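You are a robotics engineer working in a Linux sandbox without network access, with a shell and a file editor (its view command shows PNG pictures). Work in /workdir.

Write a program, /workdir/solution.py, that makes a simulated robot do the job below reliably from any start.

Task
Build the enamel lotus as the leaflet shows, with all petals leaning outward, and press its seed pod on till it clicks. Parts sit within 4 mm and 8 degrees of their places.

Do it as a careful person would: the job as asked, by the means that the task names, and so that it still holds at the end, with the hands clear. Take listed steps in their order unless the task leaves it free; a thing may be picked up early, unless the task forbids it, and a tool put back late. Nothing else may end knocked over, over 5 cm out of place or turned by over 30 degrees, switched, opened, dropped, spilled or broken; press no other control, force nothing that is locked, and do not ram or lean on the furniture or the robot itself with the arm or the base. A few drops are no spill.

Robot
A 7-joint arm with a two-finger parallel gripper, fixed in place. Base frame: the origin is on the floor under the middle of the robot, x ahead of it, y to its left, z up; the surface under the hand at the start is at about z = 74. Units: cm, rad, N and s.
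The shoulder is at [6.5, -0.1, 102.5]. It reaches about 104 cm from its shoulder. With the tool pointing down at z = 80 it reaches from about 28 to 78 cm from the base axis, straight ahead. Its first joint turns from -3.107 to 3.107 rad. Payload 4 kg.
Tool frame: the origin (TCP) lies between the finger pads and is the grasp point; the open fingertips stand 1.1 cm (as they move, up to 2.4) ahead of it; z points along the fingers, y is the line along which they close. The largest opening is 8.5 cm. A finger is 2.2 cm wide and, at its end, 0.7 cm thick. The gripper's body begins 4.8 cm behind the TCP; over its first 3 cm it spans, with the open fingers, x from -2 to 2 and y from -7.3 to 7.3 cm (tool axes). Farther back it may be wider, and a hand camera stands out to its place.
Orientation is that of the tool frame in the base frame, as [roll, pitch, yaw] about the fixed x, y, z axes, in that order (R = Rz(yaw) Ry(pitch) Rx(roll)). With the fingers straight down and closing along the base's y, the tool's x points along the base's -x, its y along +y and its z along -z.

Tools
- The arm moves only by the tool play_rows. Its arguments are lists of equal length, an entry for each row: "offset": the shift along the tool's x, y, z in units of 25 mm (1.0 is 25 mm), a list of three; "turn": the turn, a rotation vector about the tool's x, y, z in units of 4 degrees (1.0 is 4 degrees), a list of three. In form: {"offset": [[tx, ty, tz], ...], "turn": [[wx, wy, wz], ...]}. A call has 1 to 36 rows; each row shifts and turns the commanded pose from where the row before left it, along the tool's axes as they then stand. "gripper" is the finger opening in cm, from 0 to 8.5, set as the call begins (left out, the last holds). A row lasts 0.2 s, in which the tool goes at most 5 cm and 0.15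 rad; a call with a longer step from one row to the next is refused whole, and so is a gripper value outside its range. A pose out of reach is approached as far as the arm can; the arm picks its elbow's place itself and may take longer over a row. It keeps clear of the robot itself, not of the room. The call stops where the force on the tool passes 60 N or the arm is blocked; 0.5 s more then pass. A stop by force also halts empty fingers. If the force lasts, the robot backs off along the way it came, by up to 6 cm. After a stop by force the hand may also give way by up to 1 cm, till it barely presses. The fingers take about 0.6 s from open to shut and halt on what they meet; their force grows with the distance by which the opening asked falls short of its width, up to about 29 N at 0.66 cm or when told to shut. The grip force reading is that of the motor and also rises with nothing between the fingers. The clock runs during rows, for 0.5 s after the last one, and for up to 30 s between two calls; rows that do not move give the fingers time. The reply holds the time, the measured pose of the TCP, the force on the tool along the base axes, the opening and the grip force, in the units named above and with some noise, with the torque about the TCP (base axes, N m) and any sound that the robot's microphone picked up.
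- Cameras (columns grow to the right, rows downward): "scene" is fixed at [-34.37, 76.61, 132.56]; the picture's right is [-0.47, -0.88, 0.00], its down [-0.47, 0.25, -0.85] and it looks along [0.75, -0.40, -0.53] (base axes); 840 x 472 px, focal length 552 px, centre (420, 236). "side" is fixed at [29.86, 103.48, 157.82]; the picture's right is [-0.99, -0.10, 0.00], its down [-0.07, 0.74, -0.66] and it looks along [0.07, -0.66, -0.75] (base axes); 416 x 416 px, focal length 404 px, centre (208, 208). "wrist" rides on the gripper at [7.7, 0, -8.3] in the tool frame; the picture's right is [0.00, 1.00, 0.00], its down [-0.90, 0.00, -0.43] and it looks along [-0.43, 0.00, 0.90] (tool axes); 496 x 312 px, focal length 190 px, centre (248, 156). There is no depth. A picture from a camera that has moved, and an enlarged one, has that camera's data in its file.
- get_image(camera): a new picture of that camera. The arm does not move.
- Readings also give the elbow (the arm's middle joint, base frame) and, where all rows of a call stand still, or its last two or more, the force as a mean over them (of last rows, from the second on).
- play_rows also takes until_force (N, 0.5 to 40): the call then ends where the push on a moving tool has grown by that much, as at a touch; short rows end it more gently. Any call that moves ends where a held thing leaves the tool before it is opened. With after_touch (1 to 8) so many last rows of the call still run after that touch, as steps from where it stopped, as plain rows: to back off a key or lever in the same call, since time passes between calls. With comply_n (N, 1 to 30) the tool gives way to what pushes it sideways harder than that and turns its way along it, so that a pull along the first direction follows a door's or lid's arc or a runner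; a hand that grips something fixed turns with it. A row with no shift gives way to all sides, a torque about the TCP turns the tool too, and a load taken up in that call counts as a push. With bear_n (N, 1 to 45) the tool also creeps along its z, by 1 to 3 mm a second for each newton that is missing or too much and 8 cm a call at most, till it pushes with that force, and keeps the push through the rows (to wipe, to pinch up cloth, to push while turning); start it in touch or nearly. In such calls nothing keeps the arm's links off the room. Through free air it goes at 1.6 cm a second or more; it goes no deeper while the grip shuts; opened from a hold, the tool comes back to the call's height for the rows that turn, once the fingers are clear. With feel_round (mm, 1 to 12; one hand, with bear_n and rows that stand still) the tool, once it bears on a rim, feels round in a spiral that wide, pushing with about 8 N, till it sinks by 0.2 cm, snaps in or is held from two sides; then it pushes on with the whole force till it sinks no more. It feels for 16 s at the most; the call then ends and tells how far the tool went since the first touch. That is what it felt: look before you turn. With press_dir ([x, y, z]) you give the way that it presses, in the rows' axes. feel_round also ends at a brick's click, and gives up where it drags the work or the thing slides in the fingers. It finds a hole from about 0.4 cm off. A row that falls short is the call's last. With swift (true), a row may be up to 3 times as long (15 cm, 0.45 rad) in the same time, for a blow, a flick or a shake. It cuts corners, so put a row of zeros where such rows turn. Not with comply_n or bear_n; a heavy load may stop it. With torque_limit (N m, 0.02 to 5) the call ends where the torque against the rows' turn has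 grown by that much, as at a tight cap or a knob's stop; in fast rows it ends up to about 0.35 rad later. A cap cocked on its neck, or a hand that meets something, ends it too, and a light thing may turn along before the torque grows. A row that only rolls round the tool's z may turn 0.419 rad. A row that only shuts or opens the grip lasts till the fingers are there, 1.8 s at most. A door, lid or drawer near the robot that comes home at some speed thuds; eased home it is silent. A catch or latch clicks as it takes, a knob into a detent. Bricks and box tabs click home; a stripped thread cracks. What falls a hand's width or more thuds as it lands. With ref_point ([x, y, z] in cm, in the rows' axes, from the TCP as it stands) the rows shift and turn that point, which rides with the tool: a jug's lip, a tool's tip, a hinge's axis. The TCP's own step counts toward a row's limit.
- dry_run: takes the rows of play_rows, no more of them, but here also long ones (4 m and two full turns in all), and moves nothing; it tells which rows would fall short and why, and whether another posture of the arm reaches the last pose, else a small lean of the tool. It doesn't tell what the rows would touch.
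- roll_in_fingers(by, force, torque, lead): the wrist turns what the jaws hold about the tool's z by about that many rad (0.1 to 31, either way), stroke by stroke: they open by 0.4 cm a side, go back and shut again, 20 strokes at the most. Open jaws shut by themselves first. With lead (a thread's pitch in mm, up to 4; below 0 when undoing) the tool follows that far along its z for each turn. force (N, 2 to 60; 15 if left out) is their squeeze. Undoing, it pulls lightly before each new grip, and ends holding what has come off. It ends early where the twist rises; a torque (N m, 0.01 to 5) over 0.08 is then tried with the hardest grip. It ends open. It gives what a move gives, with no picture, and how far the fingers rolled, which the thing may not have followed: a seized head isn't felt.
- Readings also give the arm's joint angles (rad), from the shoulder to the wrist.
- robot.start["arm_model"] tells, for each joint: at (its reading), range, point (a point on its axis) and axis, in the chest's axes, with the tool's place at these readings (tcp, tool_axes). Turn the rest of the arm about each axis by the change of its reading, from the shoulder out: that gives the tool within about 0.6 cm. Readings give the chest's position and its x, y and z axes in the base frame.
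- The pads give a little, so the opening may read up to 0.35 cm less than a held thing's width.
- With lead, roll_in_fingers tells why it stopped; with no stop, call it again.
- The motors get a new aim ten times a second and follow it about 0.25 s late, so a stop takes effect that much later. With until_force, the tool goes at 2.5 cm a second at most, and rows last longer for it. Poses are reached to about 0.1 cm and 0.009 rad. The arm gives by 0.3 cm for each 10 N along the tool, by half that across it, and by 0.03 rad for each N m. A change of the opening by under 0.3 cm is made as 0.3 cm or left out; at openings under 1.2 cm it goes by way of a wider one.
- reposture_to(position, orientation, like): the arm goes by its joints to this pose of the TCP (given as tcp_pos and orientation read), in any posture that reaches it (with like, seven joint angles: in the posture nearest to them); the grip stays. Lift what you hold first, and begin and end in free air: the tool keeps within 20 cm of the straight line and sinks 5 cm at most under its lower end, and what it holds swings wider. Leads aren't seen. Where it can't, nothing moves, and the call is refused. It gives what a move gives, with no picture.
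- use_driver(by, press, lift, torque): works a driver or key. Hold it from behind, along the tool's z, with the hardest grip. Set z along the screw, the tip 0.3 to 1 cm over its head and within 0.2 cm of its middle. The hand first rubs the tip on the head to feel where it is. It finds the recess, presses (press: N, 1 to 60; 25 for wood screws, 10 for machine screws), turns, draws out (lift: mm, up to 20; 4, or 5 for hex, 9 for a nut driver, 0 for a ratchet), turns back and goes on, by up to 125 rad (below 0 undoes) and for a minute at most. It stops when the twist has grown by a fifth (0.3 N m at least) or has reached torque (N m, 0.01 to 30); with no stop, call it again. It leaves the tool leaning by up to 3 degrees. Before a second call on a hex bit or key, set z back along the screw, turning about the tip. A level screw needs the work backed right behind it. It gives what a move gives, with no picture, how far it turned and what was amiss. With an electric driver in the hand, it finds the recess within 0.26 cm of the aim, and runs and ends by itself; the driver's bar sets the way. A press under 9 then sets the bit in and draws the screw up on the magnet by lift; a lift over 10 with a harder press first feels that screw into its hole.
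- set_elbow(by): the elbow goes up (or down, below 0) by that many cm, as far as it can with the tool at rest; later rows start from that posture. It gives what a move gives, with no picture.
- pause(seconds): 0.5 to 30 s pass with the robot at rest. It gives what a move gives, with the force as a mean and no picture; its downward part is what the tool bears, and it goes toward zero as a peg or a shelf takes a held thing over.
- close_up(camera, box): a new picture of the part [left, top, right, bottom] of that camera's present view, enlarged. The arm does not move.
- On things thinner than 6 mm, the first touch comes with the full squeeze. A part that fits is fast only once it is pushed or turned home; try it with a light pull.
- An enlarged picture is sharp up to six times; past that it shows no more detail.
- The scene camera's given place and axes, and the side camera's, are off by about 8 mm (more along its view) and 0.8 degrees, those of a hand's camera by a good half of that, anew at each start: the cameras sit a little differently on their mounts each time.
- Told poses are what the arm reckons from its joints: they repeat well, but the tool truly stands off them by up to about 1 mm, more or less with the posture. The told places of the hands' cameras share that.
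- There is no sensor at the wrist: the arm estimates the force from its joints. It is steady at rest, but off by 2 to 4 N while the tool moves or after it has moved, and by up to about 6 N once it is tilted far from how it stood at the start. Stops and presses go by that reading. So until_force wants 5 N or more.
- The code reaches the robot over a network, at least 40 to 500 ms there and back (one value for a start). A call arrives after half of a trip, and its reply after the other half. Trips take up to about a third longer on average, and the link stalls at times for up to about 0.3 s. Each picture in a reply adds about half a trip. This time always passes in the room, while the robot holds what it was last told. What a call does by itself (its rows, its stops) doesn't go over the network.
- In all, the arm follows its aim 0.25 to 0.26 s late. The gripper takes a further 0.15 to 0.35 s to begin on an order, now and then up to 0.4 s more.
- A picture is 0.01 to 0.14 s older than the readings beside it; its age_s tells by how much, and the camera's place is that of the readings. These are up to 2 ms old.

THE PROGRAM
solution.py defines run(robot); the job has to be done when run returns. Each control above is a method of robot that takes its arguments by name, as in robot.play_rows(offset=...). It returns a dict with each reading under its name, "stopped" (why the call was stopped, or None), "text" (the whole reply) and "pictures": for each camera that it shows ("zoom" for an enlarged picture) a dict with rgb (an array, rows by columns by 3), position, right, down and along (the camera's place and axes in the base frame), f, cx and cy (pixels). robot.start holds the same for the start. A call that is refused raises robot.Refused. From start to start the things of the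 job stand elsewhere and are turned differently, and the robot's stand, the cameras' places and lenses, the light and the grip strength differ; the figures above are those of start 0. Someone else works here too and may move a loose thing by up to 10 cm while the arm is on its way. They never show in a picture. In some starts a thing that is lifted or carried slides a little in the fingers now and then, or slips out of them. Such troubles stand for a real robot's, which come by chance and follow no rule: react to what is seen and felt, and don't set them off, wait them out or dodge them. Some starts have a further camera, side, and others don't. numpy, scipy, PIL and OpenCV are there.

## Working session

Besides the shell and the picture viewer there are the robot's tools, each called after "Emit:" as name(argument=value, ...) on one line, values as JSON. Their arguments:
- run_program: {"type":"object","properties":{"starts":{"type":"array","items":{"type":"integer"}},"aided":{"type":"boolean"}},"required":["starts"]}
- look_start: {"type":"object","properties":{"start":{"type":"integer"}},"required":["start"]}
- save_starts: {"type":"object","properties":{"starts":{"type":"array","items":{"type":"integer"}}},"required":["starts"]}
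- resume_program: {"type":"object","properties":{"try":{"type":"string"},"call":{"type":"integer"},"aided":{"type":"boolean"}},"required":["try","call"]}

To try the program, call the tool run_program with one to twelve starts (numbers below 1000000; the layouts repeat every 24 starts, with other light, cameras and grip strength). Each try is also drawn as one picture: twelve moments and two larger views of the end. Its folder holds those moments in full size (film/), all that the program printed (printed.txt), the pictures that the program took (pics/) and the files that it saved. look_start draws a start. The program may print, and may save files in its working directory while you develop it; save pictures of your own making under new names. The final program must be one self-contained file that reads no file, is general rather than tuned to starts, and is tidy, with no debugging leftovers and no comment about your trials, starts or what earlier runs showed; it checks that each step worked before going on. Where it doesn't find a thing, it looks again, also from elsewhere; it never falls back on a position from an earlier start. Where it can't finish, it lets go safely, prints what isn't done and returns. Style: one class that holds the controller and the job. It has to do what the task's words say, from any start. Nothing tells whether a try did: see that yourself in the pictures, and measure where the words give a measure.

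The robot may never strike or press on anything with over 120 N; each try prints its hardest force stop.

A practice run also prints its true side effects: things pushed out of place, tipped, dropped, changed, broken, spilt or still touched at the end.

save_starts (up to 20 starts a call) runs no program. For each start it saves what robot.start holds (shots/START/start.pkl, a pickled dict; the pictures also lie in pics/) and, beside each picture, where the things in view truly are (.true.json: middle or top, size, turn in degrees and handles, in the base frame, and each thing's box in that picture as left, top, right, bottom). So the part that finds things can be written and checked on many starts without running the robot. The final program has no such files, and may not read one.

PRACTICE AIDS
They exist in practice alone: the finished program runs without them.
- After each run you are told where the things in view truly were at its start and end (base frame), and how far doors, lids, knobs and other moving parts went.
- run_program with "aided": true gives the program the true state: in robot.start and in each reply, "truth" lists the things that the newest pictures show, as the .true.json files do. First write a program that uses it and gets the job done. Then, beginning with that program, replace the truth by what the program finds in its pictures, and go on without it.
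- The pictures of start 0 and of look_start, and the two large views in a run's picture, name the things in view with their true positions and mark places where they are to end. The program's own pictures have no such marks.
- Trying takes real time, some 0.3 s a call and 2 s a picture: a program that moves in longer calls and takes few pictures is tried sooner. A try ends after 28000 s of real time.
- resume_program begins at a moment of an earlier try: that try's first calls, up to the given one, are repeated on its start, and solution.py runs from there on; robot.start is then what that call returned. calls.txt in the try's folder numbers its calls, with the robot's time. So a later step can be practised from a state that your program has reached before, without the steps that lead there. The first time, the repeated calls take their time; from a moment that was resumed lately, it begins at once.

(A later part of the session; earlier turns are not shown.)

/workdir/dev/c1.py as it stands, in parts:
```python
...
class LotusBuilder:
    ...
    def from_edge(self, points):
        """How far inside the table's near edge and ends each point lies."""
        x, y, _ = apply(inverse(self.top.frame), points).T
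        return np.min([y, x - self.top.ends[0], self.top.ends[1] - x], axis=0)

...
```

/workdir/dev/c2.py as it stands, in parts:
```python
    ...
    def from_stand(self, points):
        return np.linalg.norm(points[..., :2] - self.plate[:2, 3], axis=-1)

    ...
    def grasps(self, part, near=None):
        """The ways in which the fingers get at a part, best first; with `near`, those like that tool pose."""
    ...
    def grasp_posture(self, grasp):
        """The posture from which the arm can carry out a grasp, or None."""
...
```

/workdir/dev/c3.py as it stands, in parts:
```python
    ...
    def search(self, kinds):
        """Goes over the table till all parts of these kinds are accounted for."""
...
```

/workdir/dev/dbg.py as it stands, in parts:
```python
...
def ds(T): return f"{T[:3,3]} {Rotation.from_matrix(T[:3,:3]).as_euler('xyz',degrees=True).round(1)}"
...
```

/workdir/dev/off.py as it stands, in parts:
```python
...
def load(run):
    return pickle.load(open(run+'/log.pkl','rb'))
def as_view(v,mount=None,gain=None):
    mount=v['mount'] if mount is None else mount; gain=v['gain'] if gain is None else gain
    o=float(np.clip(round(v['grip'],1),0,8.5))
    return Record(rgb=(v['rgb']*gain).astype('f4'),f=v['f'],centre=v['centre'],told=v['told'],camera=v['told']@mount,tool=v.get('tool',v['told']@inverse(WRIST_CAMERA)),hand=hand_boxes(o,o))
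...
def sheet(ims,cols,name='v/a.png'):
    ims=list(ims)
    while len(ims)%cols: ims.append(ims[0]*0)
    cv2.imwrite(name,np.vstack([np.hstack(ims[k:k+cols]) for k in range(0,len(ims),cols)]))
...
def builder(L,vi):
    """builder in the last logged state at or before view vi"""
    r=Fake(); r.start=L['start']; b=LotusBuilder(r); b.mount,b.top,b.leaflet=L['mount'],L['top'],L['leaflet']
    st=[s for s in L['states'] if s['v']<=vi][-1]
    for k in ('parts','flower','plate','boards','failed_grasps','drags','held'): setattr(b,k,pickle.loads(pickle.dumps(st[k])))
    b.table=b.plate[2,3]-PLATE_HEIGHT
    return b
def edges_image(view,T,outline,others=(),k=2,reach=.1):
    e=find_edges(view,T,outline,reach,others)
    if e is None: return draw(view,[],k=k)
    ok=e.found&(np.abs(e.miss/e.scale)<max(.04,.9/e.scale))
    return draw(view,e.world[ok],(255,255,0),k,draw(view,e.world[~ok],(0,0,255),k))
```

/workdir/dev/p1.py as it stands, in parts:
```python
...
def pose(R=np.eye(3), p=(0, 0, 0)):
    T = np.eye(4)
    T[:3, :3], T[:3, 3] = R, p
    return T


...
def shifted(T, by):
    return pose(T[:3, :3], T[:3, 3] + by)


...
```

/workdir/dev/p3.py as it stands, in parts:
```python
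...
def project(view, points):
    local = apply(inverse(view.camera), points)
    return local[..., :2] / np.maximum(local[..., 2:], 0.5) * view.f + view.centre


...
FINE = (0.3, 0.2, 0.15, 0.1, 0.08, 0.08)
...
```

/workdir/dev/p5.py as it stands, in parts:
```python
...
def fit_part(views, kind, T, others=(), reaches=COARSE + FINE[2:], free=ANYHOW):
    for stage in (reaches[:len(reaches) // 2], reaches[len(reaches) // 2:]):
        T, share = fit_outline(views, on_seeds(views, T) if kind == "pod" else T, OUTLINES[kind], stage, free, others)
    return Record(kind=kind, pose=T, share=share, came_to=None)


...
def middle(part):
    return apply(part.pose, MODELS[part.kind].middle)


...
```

```bash
cd /workdir && grep -v "held n\|push \|  slot\|seated\| goal" runs/025_start40/notes.txt | cut -c1-210 | sed 's/stopped in row/row/; s/the force on the tool changed by as much as was asked; th//' | sed -n '14,135p' | grep -v "gripper': 0.0} stop: None.*w 0.0\|until_force': 8} stop: None\|OFF True\|plan NONE"
```

```text
224 v29   play {'gripper': 0.0} stop: None F [1.8, 0.5, -1.7] w 5.16 z 77.25
228 v30   route 6 edge 24 top 96 clear -0.6
248 v32 insert large stand ('large', 2) [33.3  38.07 81.79] [  0.    0.  147.4] tilt 39
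259 v34   play {'until_force': 6} stop: None F [-0.3, 3.5, 0.8] w 5.16 z 86.33
268 v37 plan large [17.53 47.19 74.91] -> stand shut 5.3 worth 0.28 0.15 tilt 2 grip [-4.82 -0.    1.09] [180. -60.   0.]
295 v38  renew True [ 0.03 -0.01  0.  ] 0.3
295 v38  replan large [17.57 47.17 74.91] -> stand shut 5.3 worth 0.28 0.15 tilt 2 grip [-4.82 -0.    1.09] [180. -60.   0.]
300 v38   play {'gripper': 0.0} stop: None F [-0.7, 0.6, 0.4] w 5.28 z 77.1
304 v39   route 2 edge 11 top 104 clear 0.9
307 v39   reposture the held thing left the tool; the commanded pose is now the measured one [20.29, 44.34, 103.41]
307 v39 SETBACK the arm was stopped on its way
308 v39   play {} stop: None F [-1.0, 3.6, 1.1] w 0.0 z 103.37 heard: thud, thud
327 v42 examine [ 20.29  44.34 103.41] 16 l0.83 s0.76 s0.63 s0.80 s0.62 s0.84 p0.81 l0.86 flower 2
354 v45 inspect_flower l0.83 s0.76 s0.63 s0.80 s0.62 s0.84 p0.81 l0.86 flower 2
354 v45 plan large [22.91 55.29 75.45] -> table shut 1.4 worth 0.25 -0.71 tilt 1 grip [-0.65  0.    1.5 ] [-180.  -50. -180.]
375 v46  renew True [-0.01 -0.02  0.  ] 0.7
375 v46  replan large [22.9  55.27 75.45] -> table shut 1.4 worth 0.25 -0.71 tilt 1 grip [-0.65  0.    1.5 ] [-180.  -50. -180.]
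380 v46   play {'gripper': 0.0} stop: None F [-0.9, 0.7, -0.6] w 1.4 z 77.4
384 v46   route 3 edge 12 top 104 clear 1.0
396 v46 set_down large table None [55.14 40.84 75.07] [  0.   51.5 -83.1] tilt 1
407 v46   play {'until_force': 6} stop: None F [-0.2, 1.5, 1.2] w 1.4 z 76.65
434 v49 examine [55.58 37.25 74.55] 8 l0.83 s0.76 s0.63 s0.80 s0.62 s0.84 p0.81 l0.90 flower 2
434 v49 plan large [55.69 37.14 74.56] -> stand shut 5.3 worth 0.75 0.66 tilt 0 grip [-4.11  0.    1.18] [180. -50.   0.]
455 v50  renew True [-0.01 -0.04  0.  ] 0.0
455 v50  replan large [55.68 37.1  74.56] -> stand shut 5.3 worth 0.75 0.66 tilt 0 grip [-4.11  0.    1.18] [180. -50.   0.]
461 v50   play {'gripper': 0.0} stop: None F [1.1, 3.3, 0.1] w 5.16 z 76.15
464 v50   play {} stop: row 5: the held thing left the tool; the commanded pose is now t F [2.0, 1.0, -0.3] w 4.04 z 91.3
464 v50 SETBACK the hand did not get where it was sent
484 v53 examine [55.78 36.63 91.3 ] 16 l0.83 s0.76 s0.63 s0.84 p0.81 s0.82 l0.70 s0.84 flower 2
515 v56 inspect_flower l0.83 s0.76 s0.63 s0.84 p0.81 s0.82 l0.70 s0.84 flower 2
515 v56 drag [28.16 74.39 75.32] [0.5  0.87 0.  ]
530 v57  renew True [-0.12 -0.06  0.  ] 0.5
536 v57   play {'until_force': 5} stop: row 16: the force on the tool changed by as much as was asked; t F [1.8, -1.4, 0.5] w 0.0 z 77.34
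540 v57   play {'bear_n': 9} stop: None F [0.2, -4.0, 9.7] w 0.0 z 76.8
541 v57   OFF False [-0.17 -0.12 -1.38] 0.013 [ 1.25  1.11 -0.03  0.97  0.02  0.57  0.81] []
561 v60 examine [29.04 75.91 75.32] 9 s0.76 s0.63 s0.84 p0.81 s0.82 l0.70 s0.84 l0.74 flower 2
561 v60 drag [57.08 50.   74.97] [-0.71 -0.71  0.  ]
572 v61  renew True [ 0.05 -0.07  0.  ] 0.3
577 v61   play {'until_force': 5} stop: row 10: the force on the tool changed by as much as was asked; t F [1.3, -0.5, 1.0] w 0.0 z 77.37
580 v61   play {'bear_n': 9} stop: None F [4.8, 2.7, 9.3] w 0.0 z 77.23
582 v61   OFF False [-0.03 -0.11 -1.06] 0.005 [ 0.76  0.85 -0.02  1.58  0.05  0.21  1.56] []
611 v64 examine [55.84 48.76 74.97] 9 s0.76 s0.63 s0.84 p0.81 s0.82 s0.84 l0.74 l0.67 flower 2
611 v64 drag [29.28 77.11 74.7 ] [-0.5   0.87  0.  ]
625 v65  renew True [-0.11 -0.08  0.  ] 0.1
631 v65   play {'until_force': 5} stop: row 15: the force on the tool changed by as much as was asked; t F [1.2, 0.7, 2.9] w 0.0 z 76.94
634 v65   play {'bear_n': 9} stop: None F [3.9, -3.3, 8.6] w 0.0 z 76.86
636 v65   OFF False [ 0.01 -0.05 -0.9 ] 0.006 [ 1.3   1.16 -0.04  0.84  0.09  0.64  0.71] []
655 v68 examine [28.41 78.62 74.7 ] 9 s0.76 s0.63 s0.84 p0.81 s0.82 s0.84 l0.67 l0.74 flower 2
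655 v68 drag [54.64 47.49 74.95] [-0.71 -0.71  0.  ]
665 v69  renew True [-0.06 -0.01  0.  ] 0.6
671 v69   play {'until_force': 5} stop: row 13: the force on the tool changed by as much as was asked; t F [1.0, -0.2, 0.9] w 0.0 z 77.44
675 v69   play {'bear_n': 9} stop: None F [2.5, 2.9, 9.7] w 0.0 z 77.38
676 v69   OFF False [-0.08 -0.09 -1.06] 0.002 [ 0.76  1.03 -0.02  0.99  0.02  1.12  0.8 ] []
712 v72 examine [53.4  46.25 74.95] 9 s0.76 s0.63 s0.84 p0.81 s0.82 s0.84 l0.74 l0.66 flower 2
712 v72 plan large [52.12 45.06 74.73] -> table shut 1.4 worth 0.18 -2.93 tilt 6 grip [0.65 0.   1.89] [ 0. 50.  0.]
723 v73  renew True [-0.07 -0.04  0.06] 3.8
723 v73 drag [27.56 80.02 74.69] [-0.87  0.5   0.  ]
744 v74  renew True [-0.04 -0.02  0.  ] 0.7
750 v74   play {'until_force': 5} stop: row 10: the force on the tool changed by as much as was asked; t F [0.8, 0.5, 1.1] w 0.0 z 77.1
753 v74   play {'bear_n': 9} stop: None F [3.3, -2.0, 10.0] w 0.0 z 77.05
755 v74   OFF False [-0.1  -0.03 -1.01] 0.006 [ 1.35  1.18 -0.01  0.79  0.05  0.67 -0.08] []
771 v77 examine [26.04 80.89 74.69] 9 s0.76 s0.63 s0.84 p0.81 s0.82 s0.84 l0.66 l0.87 flower 2
771 v77 drag [52.05 45.02 75.02] [-0.71 -0.71  0.  ]
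783 v78  renew True [0.02 0.05 0.  ] 0.3
789 v78   play {'until_force': 5} stop: row 12: the force on the tool changed by as much as was asked; t F [0.0, 0.9, 1.2] w 0.0 z 77.44
792 v78   play {'bear_n': 9} stop: None F [2.7, 4.7, 9.0] w 0.0 z 77.38
794 v78   OFF False [-0.05 -0.01 -0.86] 0.002 [ 0.76  0.95 -0.02  1.18  0.02  1.02  0.79] []
818 v81 examine [50.82 43.78 75.02] 9 s0.76 s0.63 s0.84 p0.81 s0.82 s0.84 l0.87 l0.69 flower 2
818 v81 plan large [49.77 42.7  74.74] -> table shut 1.4 worth 0.13 -2.98 tilt 5 grip [0.65 0.   1.94] [-0. 50. -0.]
832 v82  renew True [-0.02 -0.06  0.  ] 0.5
832 v82  replan large [49.75 42.64 74.74] -> table shut 1.4 worth 0.13 -2.98 tilt 5 grip [0.65 0.   1.94] [-0. 50. -0.]
838 v82   play {'gripper': 0.0} stop: None F [0.7, 0.6, -0.3] w 1.4 z 76.62
842 v82   route 1 edge 28 top 93 clear 0.8
847 v82 set_down large table None [56.02 33.62 74.63] [180.  -46.5  96.9] tilt 3
858 v82   play {'until_force': 6} stop: None F [0.3, 0.2, 1.0] w 1.4 z 76.68
885 v85 examine [55.58 37.25 74.83] 8 s0.76 s0.63 s0.84 p0.81 s0.82 s0.84 l0.87 l0.68 flower 2
885 v85 plan large [55.64 37.3  74.75] -> table shut 1.4 worth -0.08 -2.81 tilt 40 grip [-0.82  0.    2.01] [0. 5. 0.]
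898 v86  renew True [-0.06  0.    0.  ] 0.4
898 v86  replan large [55.58 37.3  74.75] -> table shut 1.4 worth -0.14 -2.74 tilt 55 grip [-0.77 -0.    2.03] [ -0. -10.  -0.]
904 v86   play {'gripper': 0.0} stop: None F [0.7, 1.8, 0.4] w 1.4 z 76.39
908 v86   route 1 edge 28 top 96 clear 0.9
919 v86 set_down large table None [55.74 35.89 80.7 ] [-180.    68.5  -83.1] tilt 58
930 v86   play {'until_force': 6} stop: None F [1.1, 1.6, 3.5] w 1.4 z 81.39
961 v89 examine [55.58 37.25 77.31] 8 s0.76 s0.63 s0.84 p0.81 s0.82 s0.84 l0.87 l0.85 flower 2
961 v89 plan large [56.47 35.32 74.57] -> stand shut 5.3 worth 0.75 0.66 tilt 0 grip [-4.11 -0.    1.15] [180. -50.   0.]
974 v90  renew True [-0.08 -0.    0.  ] 0.6
974 v90  replan large [56.39 35.32 74.57] -> stand shut 5.3 worth 0.75 0.66 tilt 0 grip [-4.11 -0.    1.15] [180. -50.   0.]
```

View /workdir/runs/025_start40/film.png

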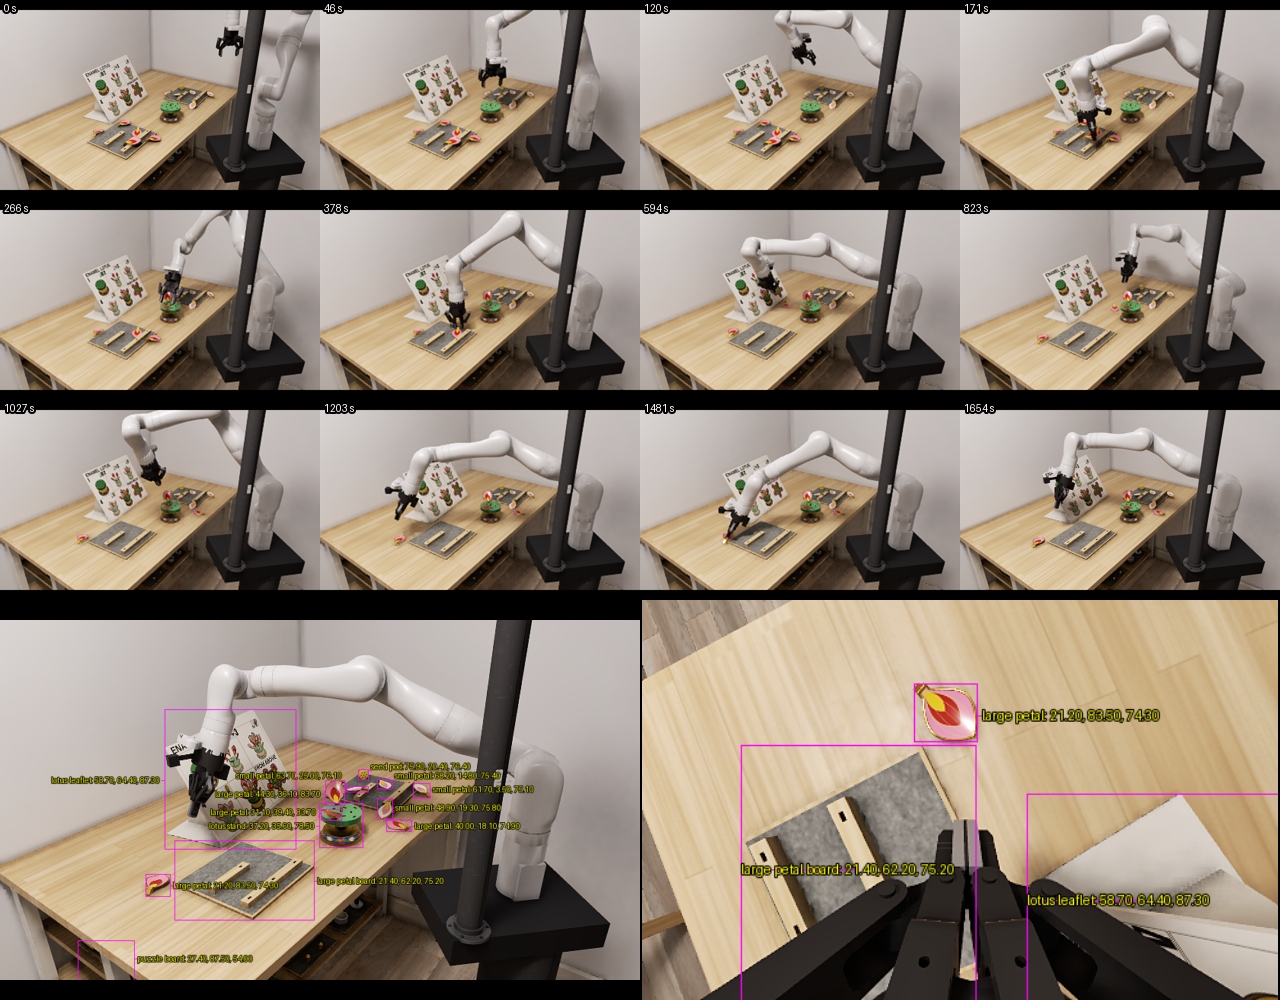

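```bash
cd /workdir && n=$(grep -n "plan pod" runs/025_start31/notes.txt | head -1 | cut -d: -f1); sed -n "$n,\$p" runs/025_start31/notes.txt | grep "plan\|drag\|examine\|set_down\|renew False" | grep -v "plan NONE" | cut -c1-150 | head -70; export OMP_NUM_THREADS=1; cat > dev/slips.py <<'E'
exec(open('dev/off.py').read())
for run in sorted(sum((glob.glob('runs/'+a+'_start*') for a in sys.argv[1:]),[])):
    N=open(run+'/notes.txt').read().split('\n')
    idx=[n for n,l in enumerate(N) if 'left the tool' in l]
    if not idx: continue
    L=load(run); S=L['states']
    for n in idx:
        t,v=N[n].split()[:2]; v=int(v[1:])
        ex=next(l for l in N[n:] if ' examine ' in l); p=np.array(re.search(r'\[(.*?)\]',ex)[1].split(),float)
        z=float(re.search(r'z ([\d.]+)',N[n])[1]) if ' z ' in N[n] else float(N[n].split(',')[-1].strip(' ]'))
        before=[s for s in S if s['v']<=v][-1]; b=builder(L,v)
        kind=before['held'].kind if before['held'] else re.findall(r'replan (\w+)','\n'.join(N[:n]))[-1]
        old=[middle(q) for q in before['parts']]; new=None
        for s in S:
            if s['v']>v:
                new=[middle(q) for q in s['parts'] if q.kind==kind and min([np.linalg.norm(middle(q)-o) for o in old]+[9])>1.5]
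                break
        print(run[5:],t,kind,'repost' if 'reposture' in N[n] else 'rows','z %.0f'%z,'edge %.0f'%b.from_edge(p[None])[0],'stand %.0f'%b.from_stand(p),'went',[int(np.linalg.norm(q[:2]-p[:2])) for q in new or []])
    del L
E
python3 dev/slips.py 022 025; cat runs/02[25]_start*/notes.txt | grep " route " | awk '{k=$4>2?3:$4; n[k]++; if($8>=100)h[k]++; if($6<10)e[k]++} END{for(k in n)print k,n[k],h[k],e[k]}'
```

```text
1491 v187 plan pod [76.73 12.54 76.52] -> table shut 3.2 worth 0.75 -0.32 tilt 9 grip [3.4  0.   1.76] [ 117.3  -67.7 -115.5]
1513 v188  replan pod [76.75 12.52 76.52] -> table shut 3.2 worth 0.75 -0.32 tilt 9 grip [3.4  0.   1.76] [ 117.3  -67.7 -115.5]
1530 v189 set_down pod table None [55.57 27.11 75.85] [ -0.   78.  150.9] tilt 19
1566 v194 examine [53.35 28.34 76.39] 8 p0.58 flower 10
1566 v194 drag [53.   27.99 77.61] [-0.26  0.97  0.  ]
1614 v198 examine [52.55 29.68 77.61] 9 p0.58 flower 10
1614 v198 drag [54.98 29.74 77.41] [-0.87  0.5   0.  ]
1661 v202 examine [53.47 30.62 77.41] 9 p0.49 flower 10
1661 v202 drag [52.24 31.34 77.35] [ 0.5  -0.87  0.  ]
1709 v206 examine [53.11 29.83 77.35] 9 p0.50 flower 10
1709 v206 drag [52.59 30.58 77.48] [-0.71  0.71  0.  ]
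1761 v210 examine [51.35 31.82 77.48] 9  flower 10
1796 v213 examine [20.69 58.49 74.07] 21  flower 10
1822 v216 examine [64.71 12.4  74.07] 21 p0.78 flower 10
1822 v216 drag [50.19 32.52 77.33] [ 0.71 -0.71  0.  ]
1872 v220 examine [51.43 31.28 77.33] 9  flower 10
1908 v223 examine [20.75 58.35 74.07] 21  flower 10
1934 v226 examine [64.82 12.34 74.07] 21 p0.67 flower 10
1934 v226 drag [50.89 32.14 77.9 ] [-0.5   0.87  0.  ]
1985 v230 examine [50.01 33.65 77.9 ] 9 p0.54 flower 10
1985 v230 drag [49.7  32.82 77.48] [0.87 0.5  0.  ]
2036 v234 examine [51.22 33.7  77.48] 9 p0.52 flower 10
2036 v234 plan pod [50.56 34.12 75.6 ] -> end shut 3.2 worth 0.21 -0.42 tilt 27 grip [-3.24 -0.    3.3 ] [136.8  62.  133.2]
2051 v235  renew False [0. 0. 0.] 0.0
2078 v238 examine [50.56 34.12 75.6 ] 14 p0.68 flower 10
2078 v238 drag [50.56 34.16 77.61] [ 0.5  -0.87  0.  ]
2128 v242 examine [51.43 32.64 77.61] 9 p0.53 flower 10
2128 v242 drag [50.39 33.52 77.39] [-0.26  0.97  0.  ]
2180 v246 examine [49.94 35.21 77.39] 9 p0.55 flower 10
2180 v246 drag [49.91 34.12 77.5 ] [-0.5  -0.87  0.  ]
2232 v250 examine [49.03 32.61 77.5 ] 9 p0.57 flower 10
2232 v250 drag [49.17 32.5  77.41] [0. 1. 0.]
2284 v254 examine [49.17 34.25 77.41] 9 p0.55 flower 10
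2284 v254 drag [49.69 33.81 77.42] [-1.  0.  0.]
2339 v258 examine [47.94 33.81 77.42] 9  flower 10
2378 v261 examine [20.77 58.35 74.07] 21  flower 10
2404 v264 examine [64.82 12.33 74.07] 21  flower 10
2431 v267 examine [30.77 31.37 74.07] 21  flower 10
2462 v270 examine [13.97 48.51 74.07] 21  flower 10
2487 v273 examine [48.06 35.56 76.37] 9 p0.56 flower 10
2487 v273 drag [47.71 35.55 77.34] [ 0.71 -0.71  0.  ]
2541 v277 examine [48.94 34.31 77.34] 9 p0.50 flower 10
2541 v277 drag [47.97 35.06 77.43] [0.97 0.26 0.  ]
2596 v281 examine [49.66 35.51 77.43] 9 p0.60 flower 10
2596 v281 drag [47.95 34.87 77.68] [-0. -1.  0.]
2649 v285 examine [47.95 33.12 77.68] 9 p0.53 flower 10
2649 v285 drag [48.1  33.37 77.56] [ 0.87 -0.5   0.  ]
2702 v289 examine [49.62 32.5  77.56] 9  flower 10
2738 v292 examine [20.72 58.44 74.07] 21  flower 10
2764 v295 examine [64.81 12.35 74.07] 21 p0.78 flower 10
2764 v295 drag [48.07 32.68 77.51] [0.87 0.5  0.  ]
2814 v299 examine [49.58 33.56 77.51] 9 p0.54 flower 10
2814 v299 drag [48.25 32.9  77.5 ] [-0. -1.  0.]
2866 v303 examine [48.25 31.15 77.5 ] 9 p0.57 flower 10
2866 v303 drag [48.58 30.99 77.63] [ 0.97 -0.26  0.  ]
2920 v307 examine [50.27 30.54 77.63] 9 p0.58 flower 10
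2920 v307 plan pod [49.4  30.96 75.59] -> end shut 3.2 worth 0.44 -0.19 tilt 23 grip [-3.24  0.    3.07] [-154.5   67.7 -152.7]
2945 v308  replan pod [49.3  30.95 75.64] -> end shut 3.2 worth 0.56 -0.07 tilt 20 grip [-3.24  0.    2.89] [-119.5   46.  -112.2]
2968 v309 set_down pod end None [53.35 28.34 74.07] [   0.    0. -150.] tilt 69
2985 v311 plan pod [53.35 28.34 76.67] -> stand shut 3.2 worth 0.50 0.50 tilt 0 grip [0.   0.   5.31] [180.   0.   0.]
3023 v312  replan pod [53.5  28.7  76.67] -> stand shut 3.2 worth 0.50 0.50 tilt 0 grip [0.   0.   5.31] [180.   0.   0.]
022_start1 335 large repost z 90 edge 34 stand 36 went [2]
022_start1 1139 small rows z 77 edge 13 stand 17 went [3]
022_start10 324 large repost z 93 edge 22 stand 20 went [12]
022_start10 956 small repost z 104 edge 14 stand 21 went [5]
022_start10 956 small repost z 104 edge 14 stand 21 went [5]
022_start10 1142 small rows z 89 edge 25 stand 27 went [1]
022_start10 1192 small rows z 80 edge 12 stand 16 went [3]
022_start10 1812 small repost z 93 edge 29 stand 19 went []
022_start11 660 small repost z 91 edge 11 stand 33 went [5]
022_start11 736 small rows z 83 edge 16 stand 35 went [4, 4]
022_start11 806 small rows z 88 edge 14 stand 21 went []
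022_start11 1308 small repost z 90 edge 23 stand 26 went []
022_start11 1366 small rows z 80 edge 22 stand 22 went []
022_start12 298 large repost z 94 edge 27 stand 26 went [17]
022_start12 1002 small rows z 78 edge 15 stand 18 went []
022_start12 1086 small rows z 83 edge 12 stand 45 went [6]
022_start12 1296 small repost z 94 edge 20 stand 19 went [5]
022_start12 1407 small repost z 91 edge 10 stand 29 went [9]
022_start12 1624 small rows z 88 edge 18 stand 43 went []
022_start12 1900 small repost z 95 edge 23 stand 25 went [8]
022_start12 1960 small rows z 93 edge 26 stand 17 went []
022_start12 2041 small rows z 92 edge 26 stand 17 went [2]
022_start13 368 large rows z 88 edge 31 stand 32 went []
022_start13 661 large rows z 90 edge 24 stand 19 went [4]
022_start13 1521 small rows z 86 edge 13 stand 26 went []
022_start13 1675 small rows z 85 edge 10 stand 49 went [6]
022_start13 1863 small repost z 104 edge 15 stand 19 went []
022_start3 643 large repost z 91 edge 12 stand 41 went [11]
022_start5 504 large rows z 77 edge 12 stand 38 went [2]
022_start5 1176 small rows z 81 edge 10 stand 28 went []
022_start5 1701 pod rows z 81 edge 23 stand 47 went []
022_start9 1330 small repost z 95 edge 28 stand 19 went [12]
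025_start14 1222 small repost z 93 edge 24 stand 11 went [8]
025_start14 1407 small rows z 78 edge 24 stand 17 went []
025_start32 544 large repost z 93 edge 26 stand 19 went [16]
025_start32 1739 small repost z 95 edge 15 stand 20 went [8]
025_start35 924 small repost z 91 edge 31 stand 24 went []
025_start39 583 small rows z 78 edge 23 stand 52 went [1]
025_start40 307 large repost z 103 edge 11 stand 19 went []
025_start40 464 large rows z 91 edge 31 stand 19 went [13]
025_start40 992 large repost z 96 edge 31 stand 16 went []
025_start40 992 large repost z 96 edge 31 stand 16 went []
025_start40 992 large repost z 96 edge 31 stand 16 went []
025_start42 382 large rows z 77 edge 37 stand 34 went [2]
025_start42 1380 small rows z 78 edge 19 stand 14 went []
1 149 1 6
2 127 97 12
3 292 52 35
```

```bash
cd /workdir && export OMP_NUM_THREADS=1 && cat > dev/t25.py <<'E'
exec(open('dev/off.py').read())
L=load('runs/025_start31'); ims=[]
for vi in (195,199,207,217,243,308):
    b=builder(L,vi); p=b.parts[0]; G=b.grasps(p); ok=[g for g in G[:150] if b.grasp_posture(g) is not None]
    tr=[t for t in L['views'][vi-1]['truth'] or [] if 'pod' in t['name']]
    print(vi,ds(p.pose),p.pose[:3,2],middle(p),len(G),len(ok),[{k:t[k] for k in t if k in('centre','middle','turn_deg','size')} for t in tr])
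    for i in (vi-3,vi-2,vi-1):
        v=as_view(L['views'][i]); im=edges_image(v,p.pose,pod_outline,(),2); c=(project(v,middle(p))*2).astype(int)
        im=cv2.copyMakeBorder(im,130,130,130,130,0); ims.append(im[c[1]:c[1]+260,c[0]:c[0]+260])
sheet(ims,6)
E
python3 dev/t25.py
```

```text
195 [55.19 26.69 75.14] [-73.3 -46.2  47.2] [-0.84  0.5   0.2 ] [53.   27.99 75.66] 166 73 [{'centre': [53.3, 27.7, 75.5], 'size': [3.2, 3.2, 4.6]}]
199 [57.28 28.58 75.21] [-73.4 -59.5  48.8] [-0.88  0.45  0.15] [54.98 29.74 75.58] 134 66 [{'centre': [55.2, 29.5, 75.5], 'size': [3.2, 3.2, 4.6]}]
207 [54.92 29.5  75.18] [-72.3 -59.7  49.5] [-0.9   0.42  0.15] [52.59 30.58 75.58] 134 57 [{'centre': [52.8, 30.4, 75.5], 'size': [3.2, 3.2, 4.6]}]Traceback (most recent call last):
  File "/workdir/dev/t25.py", line 4, in <module>
    b=builder(L,vi); p=b.parts[0]; G=b.grasps(p); ok=[g for g in G[:150] if b.grasp_posture(g) is not None]
                       ~~~~~~~^^^
IndexError: list index out of range
```

View /workdir/v/a.png

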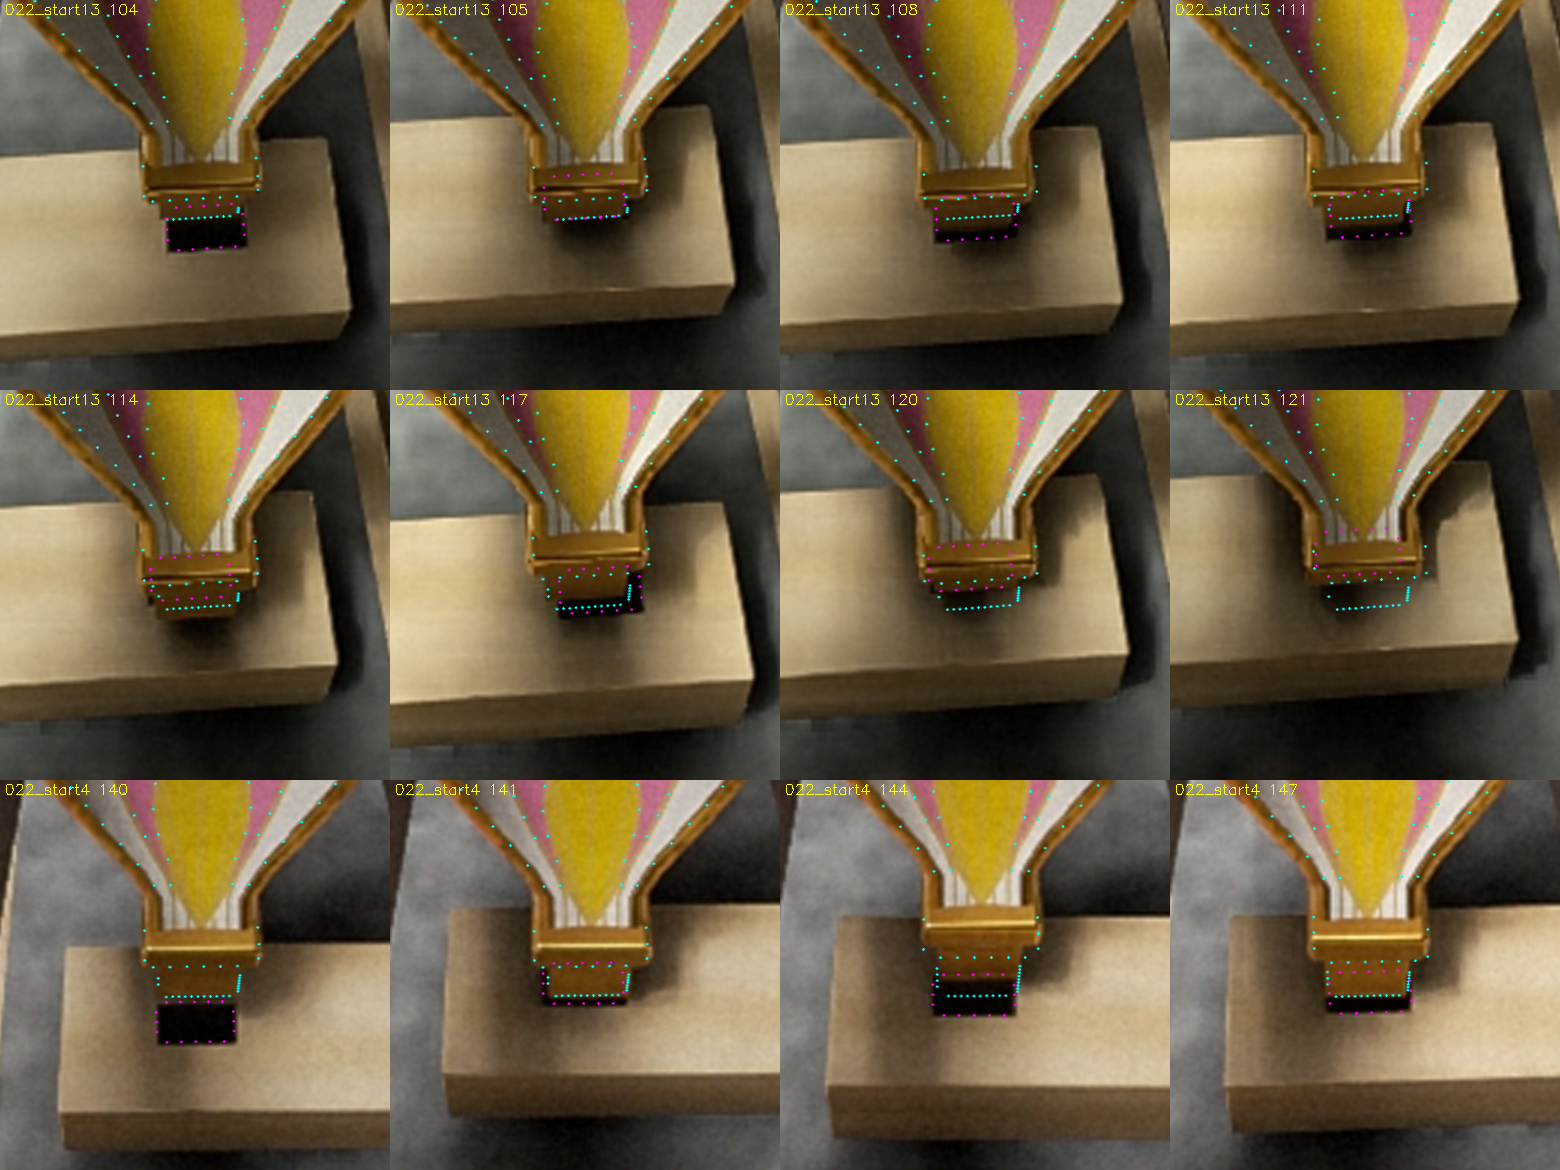

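```bash
cd /workdir && export OMP_NUM_THREADS=1 && cat > dev/t25.py <<'E'
exec(open('dev/off.py').read())
L=load('runs/025_start31'); ims=[]
for vi in (195,207,211,221):
    b=builder(L,vi); p=b.parts[0] if b.parts else p
    tr=[t for t in L['views'][vi-1]['truth'] or [] if 'pod' in t['name']]
    if not b.parts and tr: p=Record(kind='pod',pose=shifted(p.pose,(np.array(tr[0]['centre'])-middle(p))*[1,1,0]))
    V=[as_view(L['views'][i]) for i in (vi-3,vi-2,vi-1)]; p=fit_part(V,'pod',p.pose); print(vi,p.share,[round(fit_part([v],'pod',p.pose,(),FINE[-1:]).share,2) for v in V])
    for v in V:
        im=edges_image(v,p.pose,pod_outline,(),2); c=(project(v,middle(p))*2).astype(int)
        im=cv2.copyMakeBorder(im,130,130,130,130,0); ims.append(im[c[1]:c[1]+260,c[0]:c[0]+260])
sheet(ims,6)
E
python3 dev/t25.py
```

```text
195 0.5714285714285714 [0.52, 0.68, 0.65]
207 0.4931972789115646 [0.45, 0.59, 0.51]
211 0.47651006711409394 [0.52, 0.76, 0.28]
221 0.5 [0.62, 0.53, 0.39]
```

View /workdir/v/a.png

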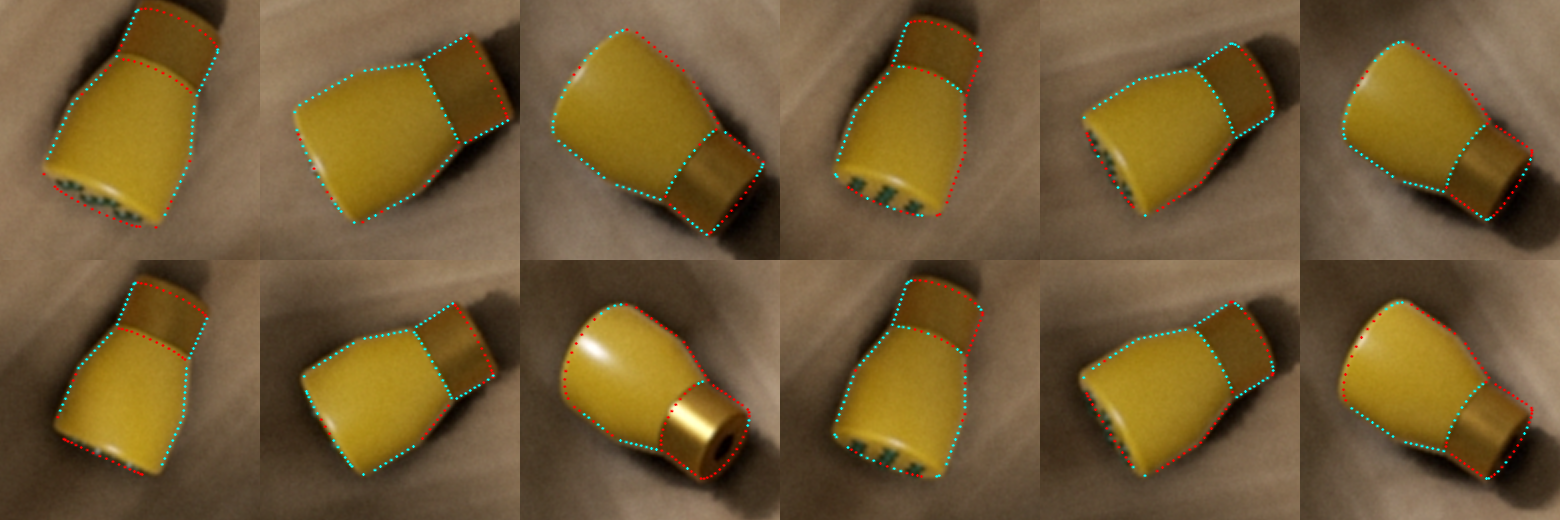

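```bash
cd /workdir; wc -l dev/*.py; cat dev/mk.sh
```

```text
    86 dev/base.py
   283 dev/c1.py
   243 dev/c2.py
   487 dev/c3.py
    37 dev/cal.py
    97 dev/dbg.py
    18 dev/e1.py
    25 dev/e2.py
    25 dev/e3.py
    40 dev/e4.py
     9 dev/e5.py
    17 dev/e6.py
    13 dev/e7.py
    11 dev/e8.py
    14 dev/e9.py
     5 dev/ed.py
    14 dev/f1.py
   131 dev/fitmodel.py
    29 dev/fitpod.py
    12 dev/fv.py
    24 dev/ins.py
    17 dev/mkins.py
    14 dev/moved.py
    37 dev/off.py
    12 dev/ov.py
    19 dev/ov2.py
   191 dev/p1.py
   158 dev/p2.py
   356 dev/p3.py
   168 dev/p3_old.py
   125 dev/p4.py
   171 dev/p5.py
    76 dev/p6.py
     2 dev/podfirst.py
     9 dev/sh.py
     8 dev/show.py
    19 dev/slips.py
    33 dev/t1.py
    12 dev/t10.py
    14 dev/t11.py
     8 dev/t12.py
    15 dev/t13.py
    30 dev/t14.py
    10 dev/t15.py
    11 dev/t16.py
    20 dev/t17.py
    11 dev/t18.py
    14 dev/t19.py
    26 dev/t2.py
    25 dev/t20.py
    15 dev/t21.py
    32 dev/t22.py
    10 dev/t23.py
    11 dev/t24.py
    11 dev/t25.py
    23 dev/t3.py
    11 dev/t4.py
    21 dev/t5.py
    17 dev/t6.py
    27 dev/t7.py
    14 dev/t8.py
    21 dev/t9.py
  3444 total
cat dev/p1.py dev/p2.py dev/p3.py $(ls dev/p4.py dev/p5.py dev/p6.py 2>/dev/null) dev/c1.py $(ls dev/c2.py dev/c3.py 2>/dev/null) "$@" > solution.py
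```

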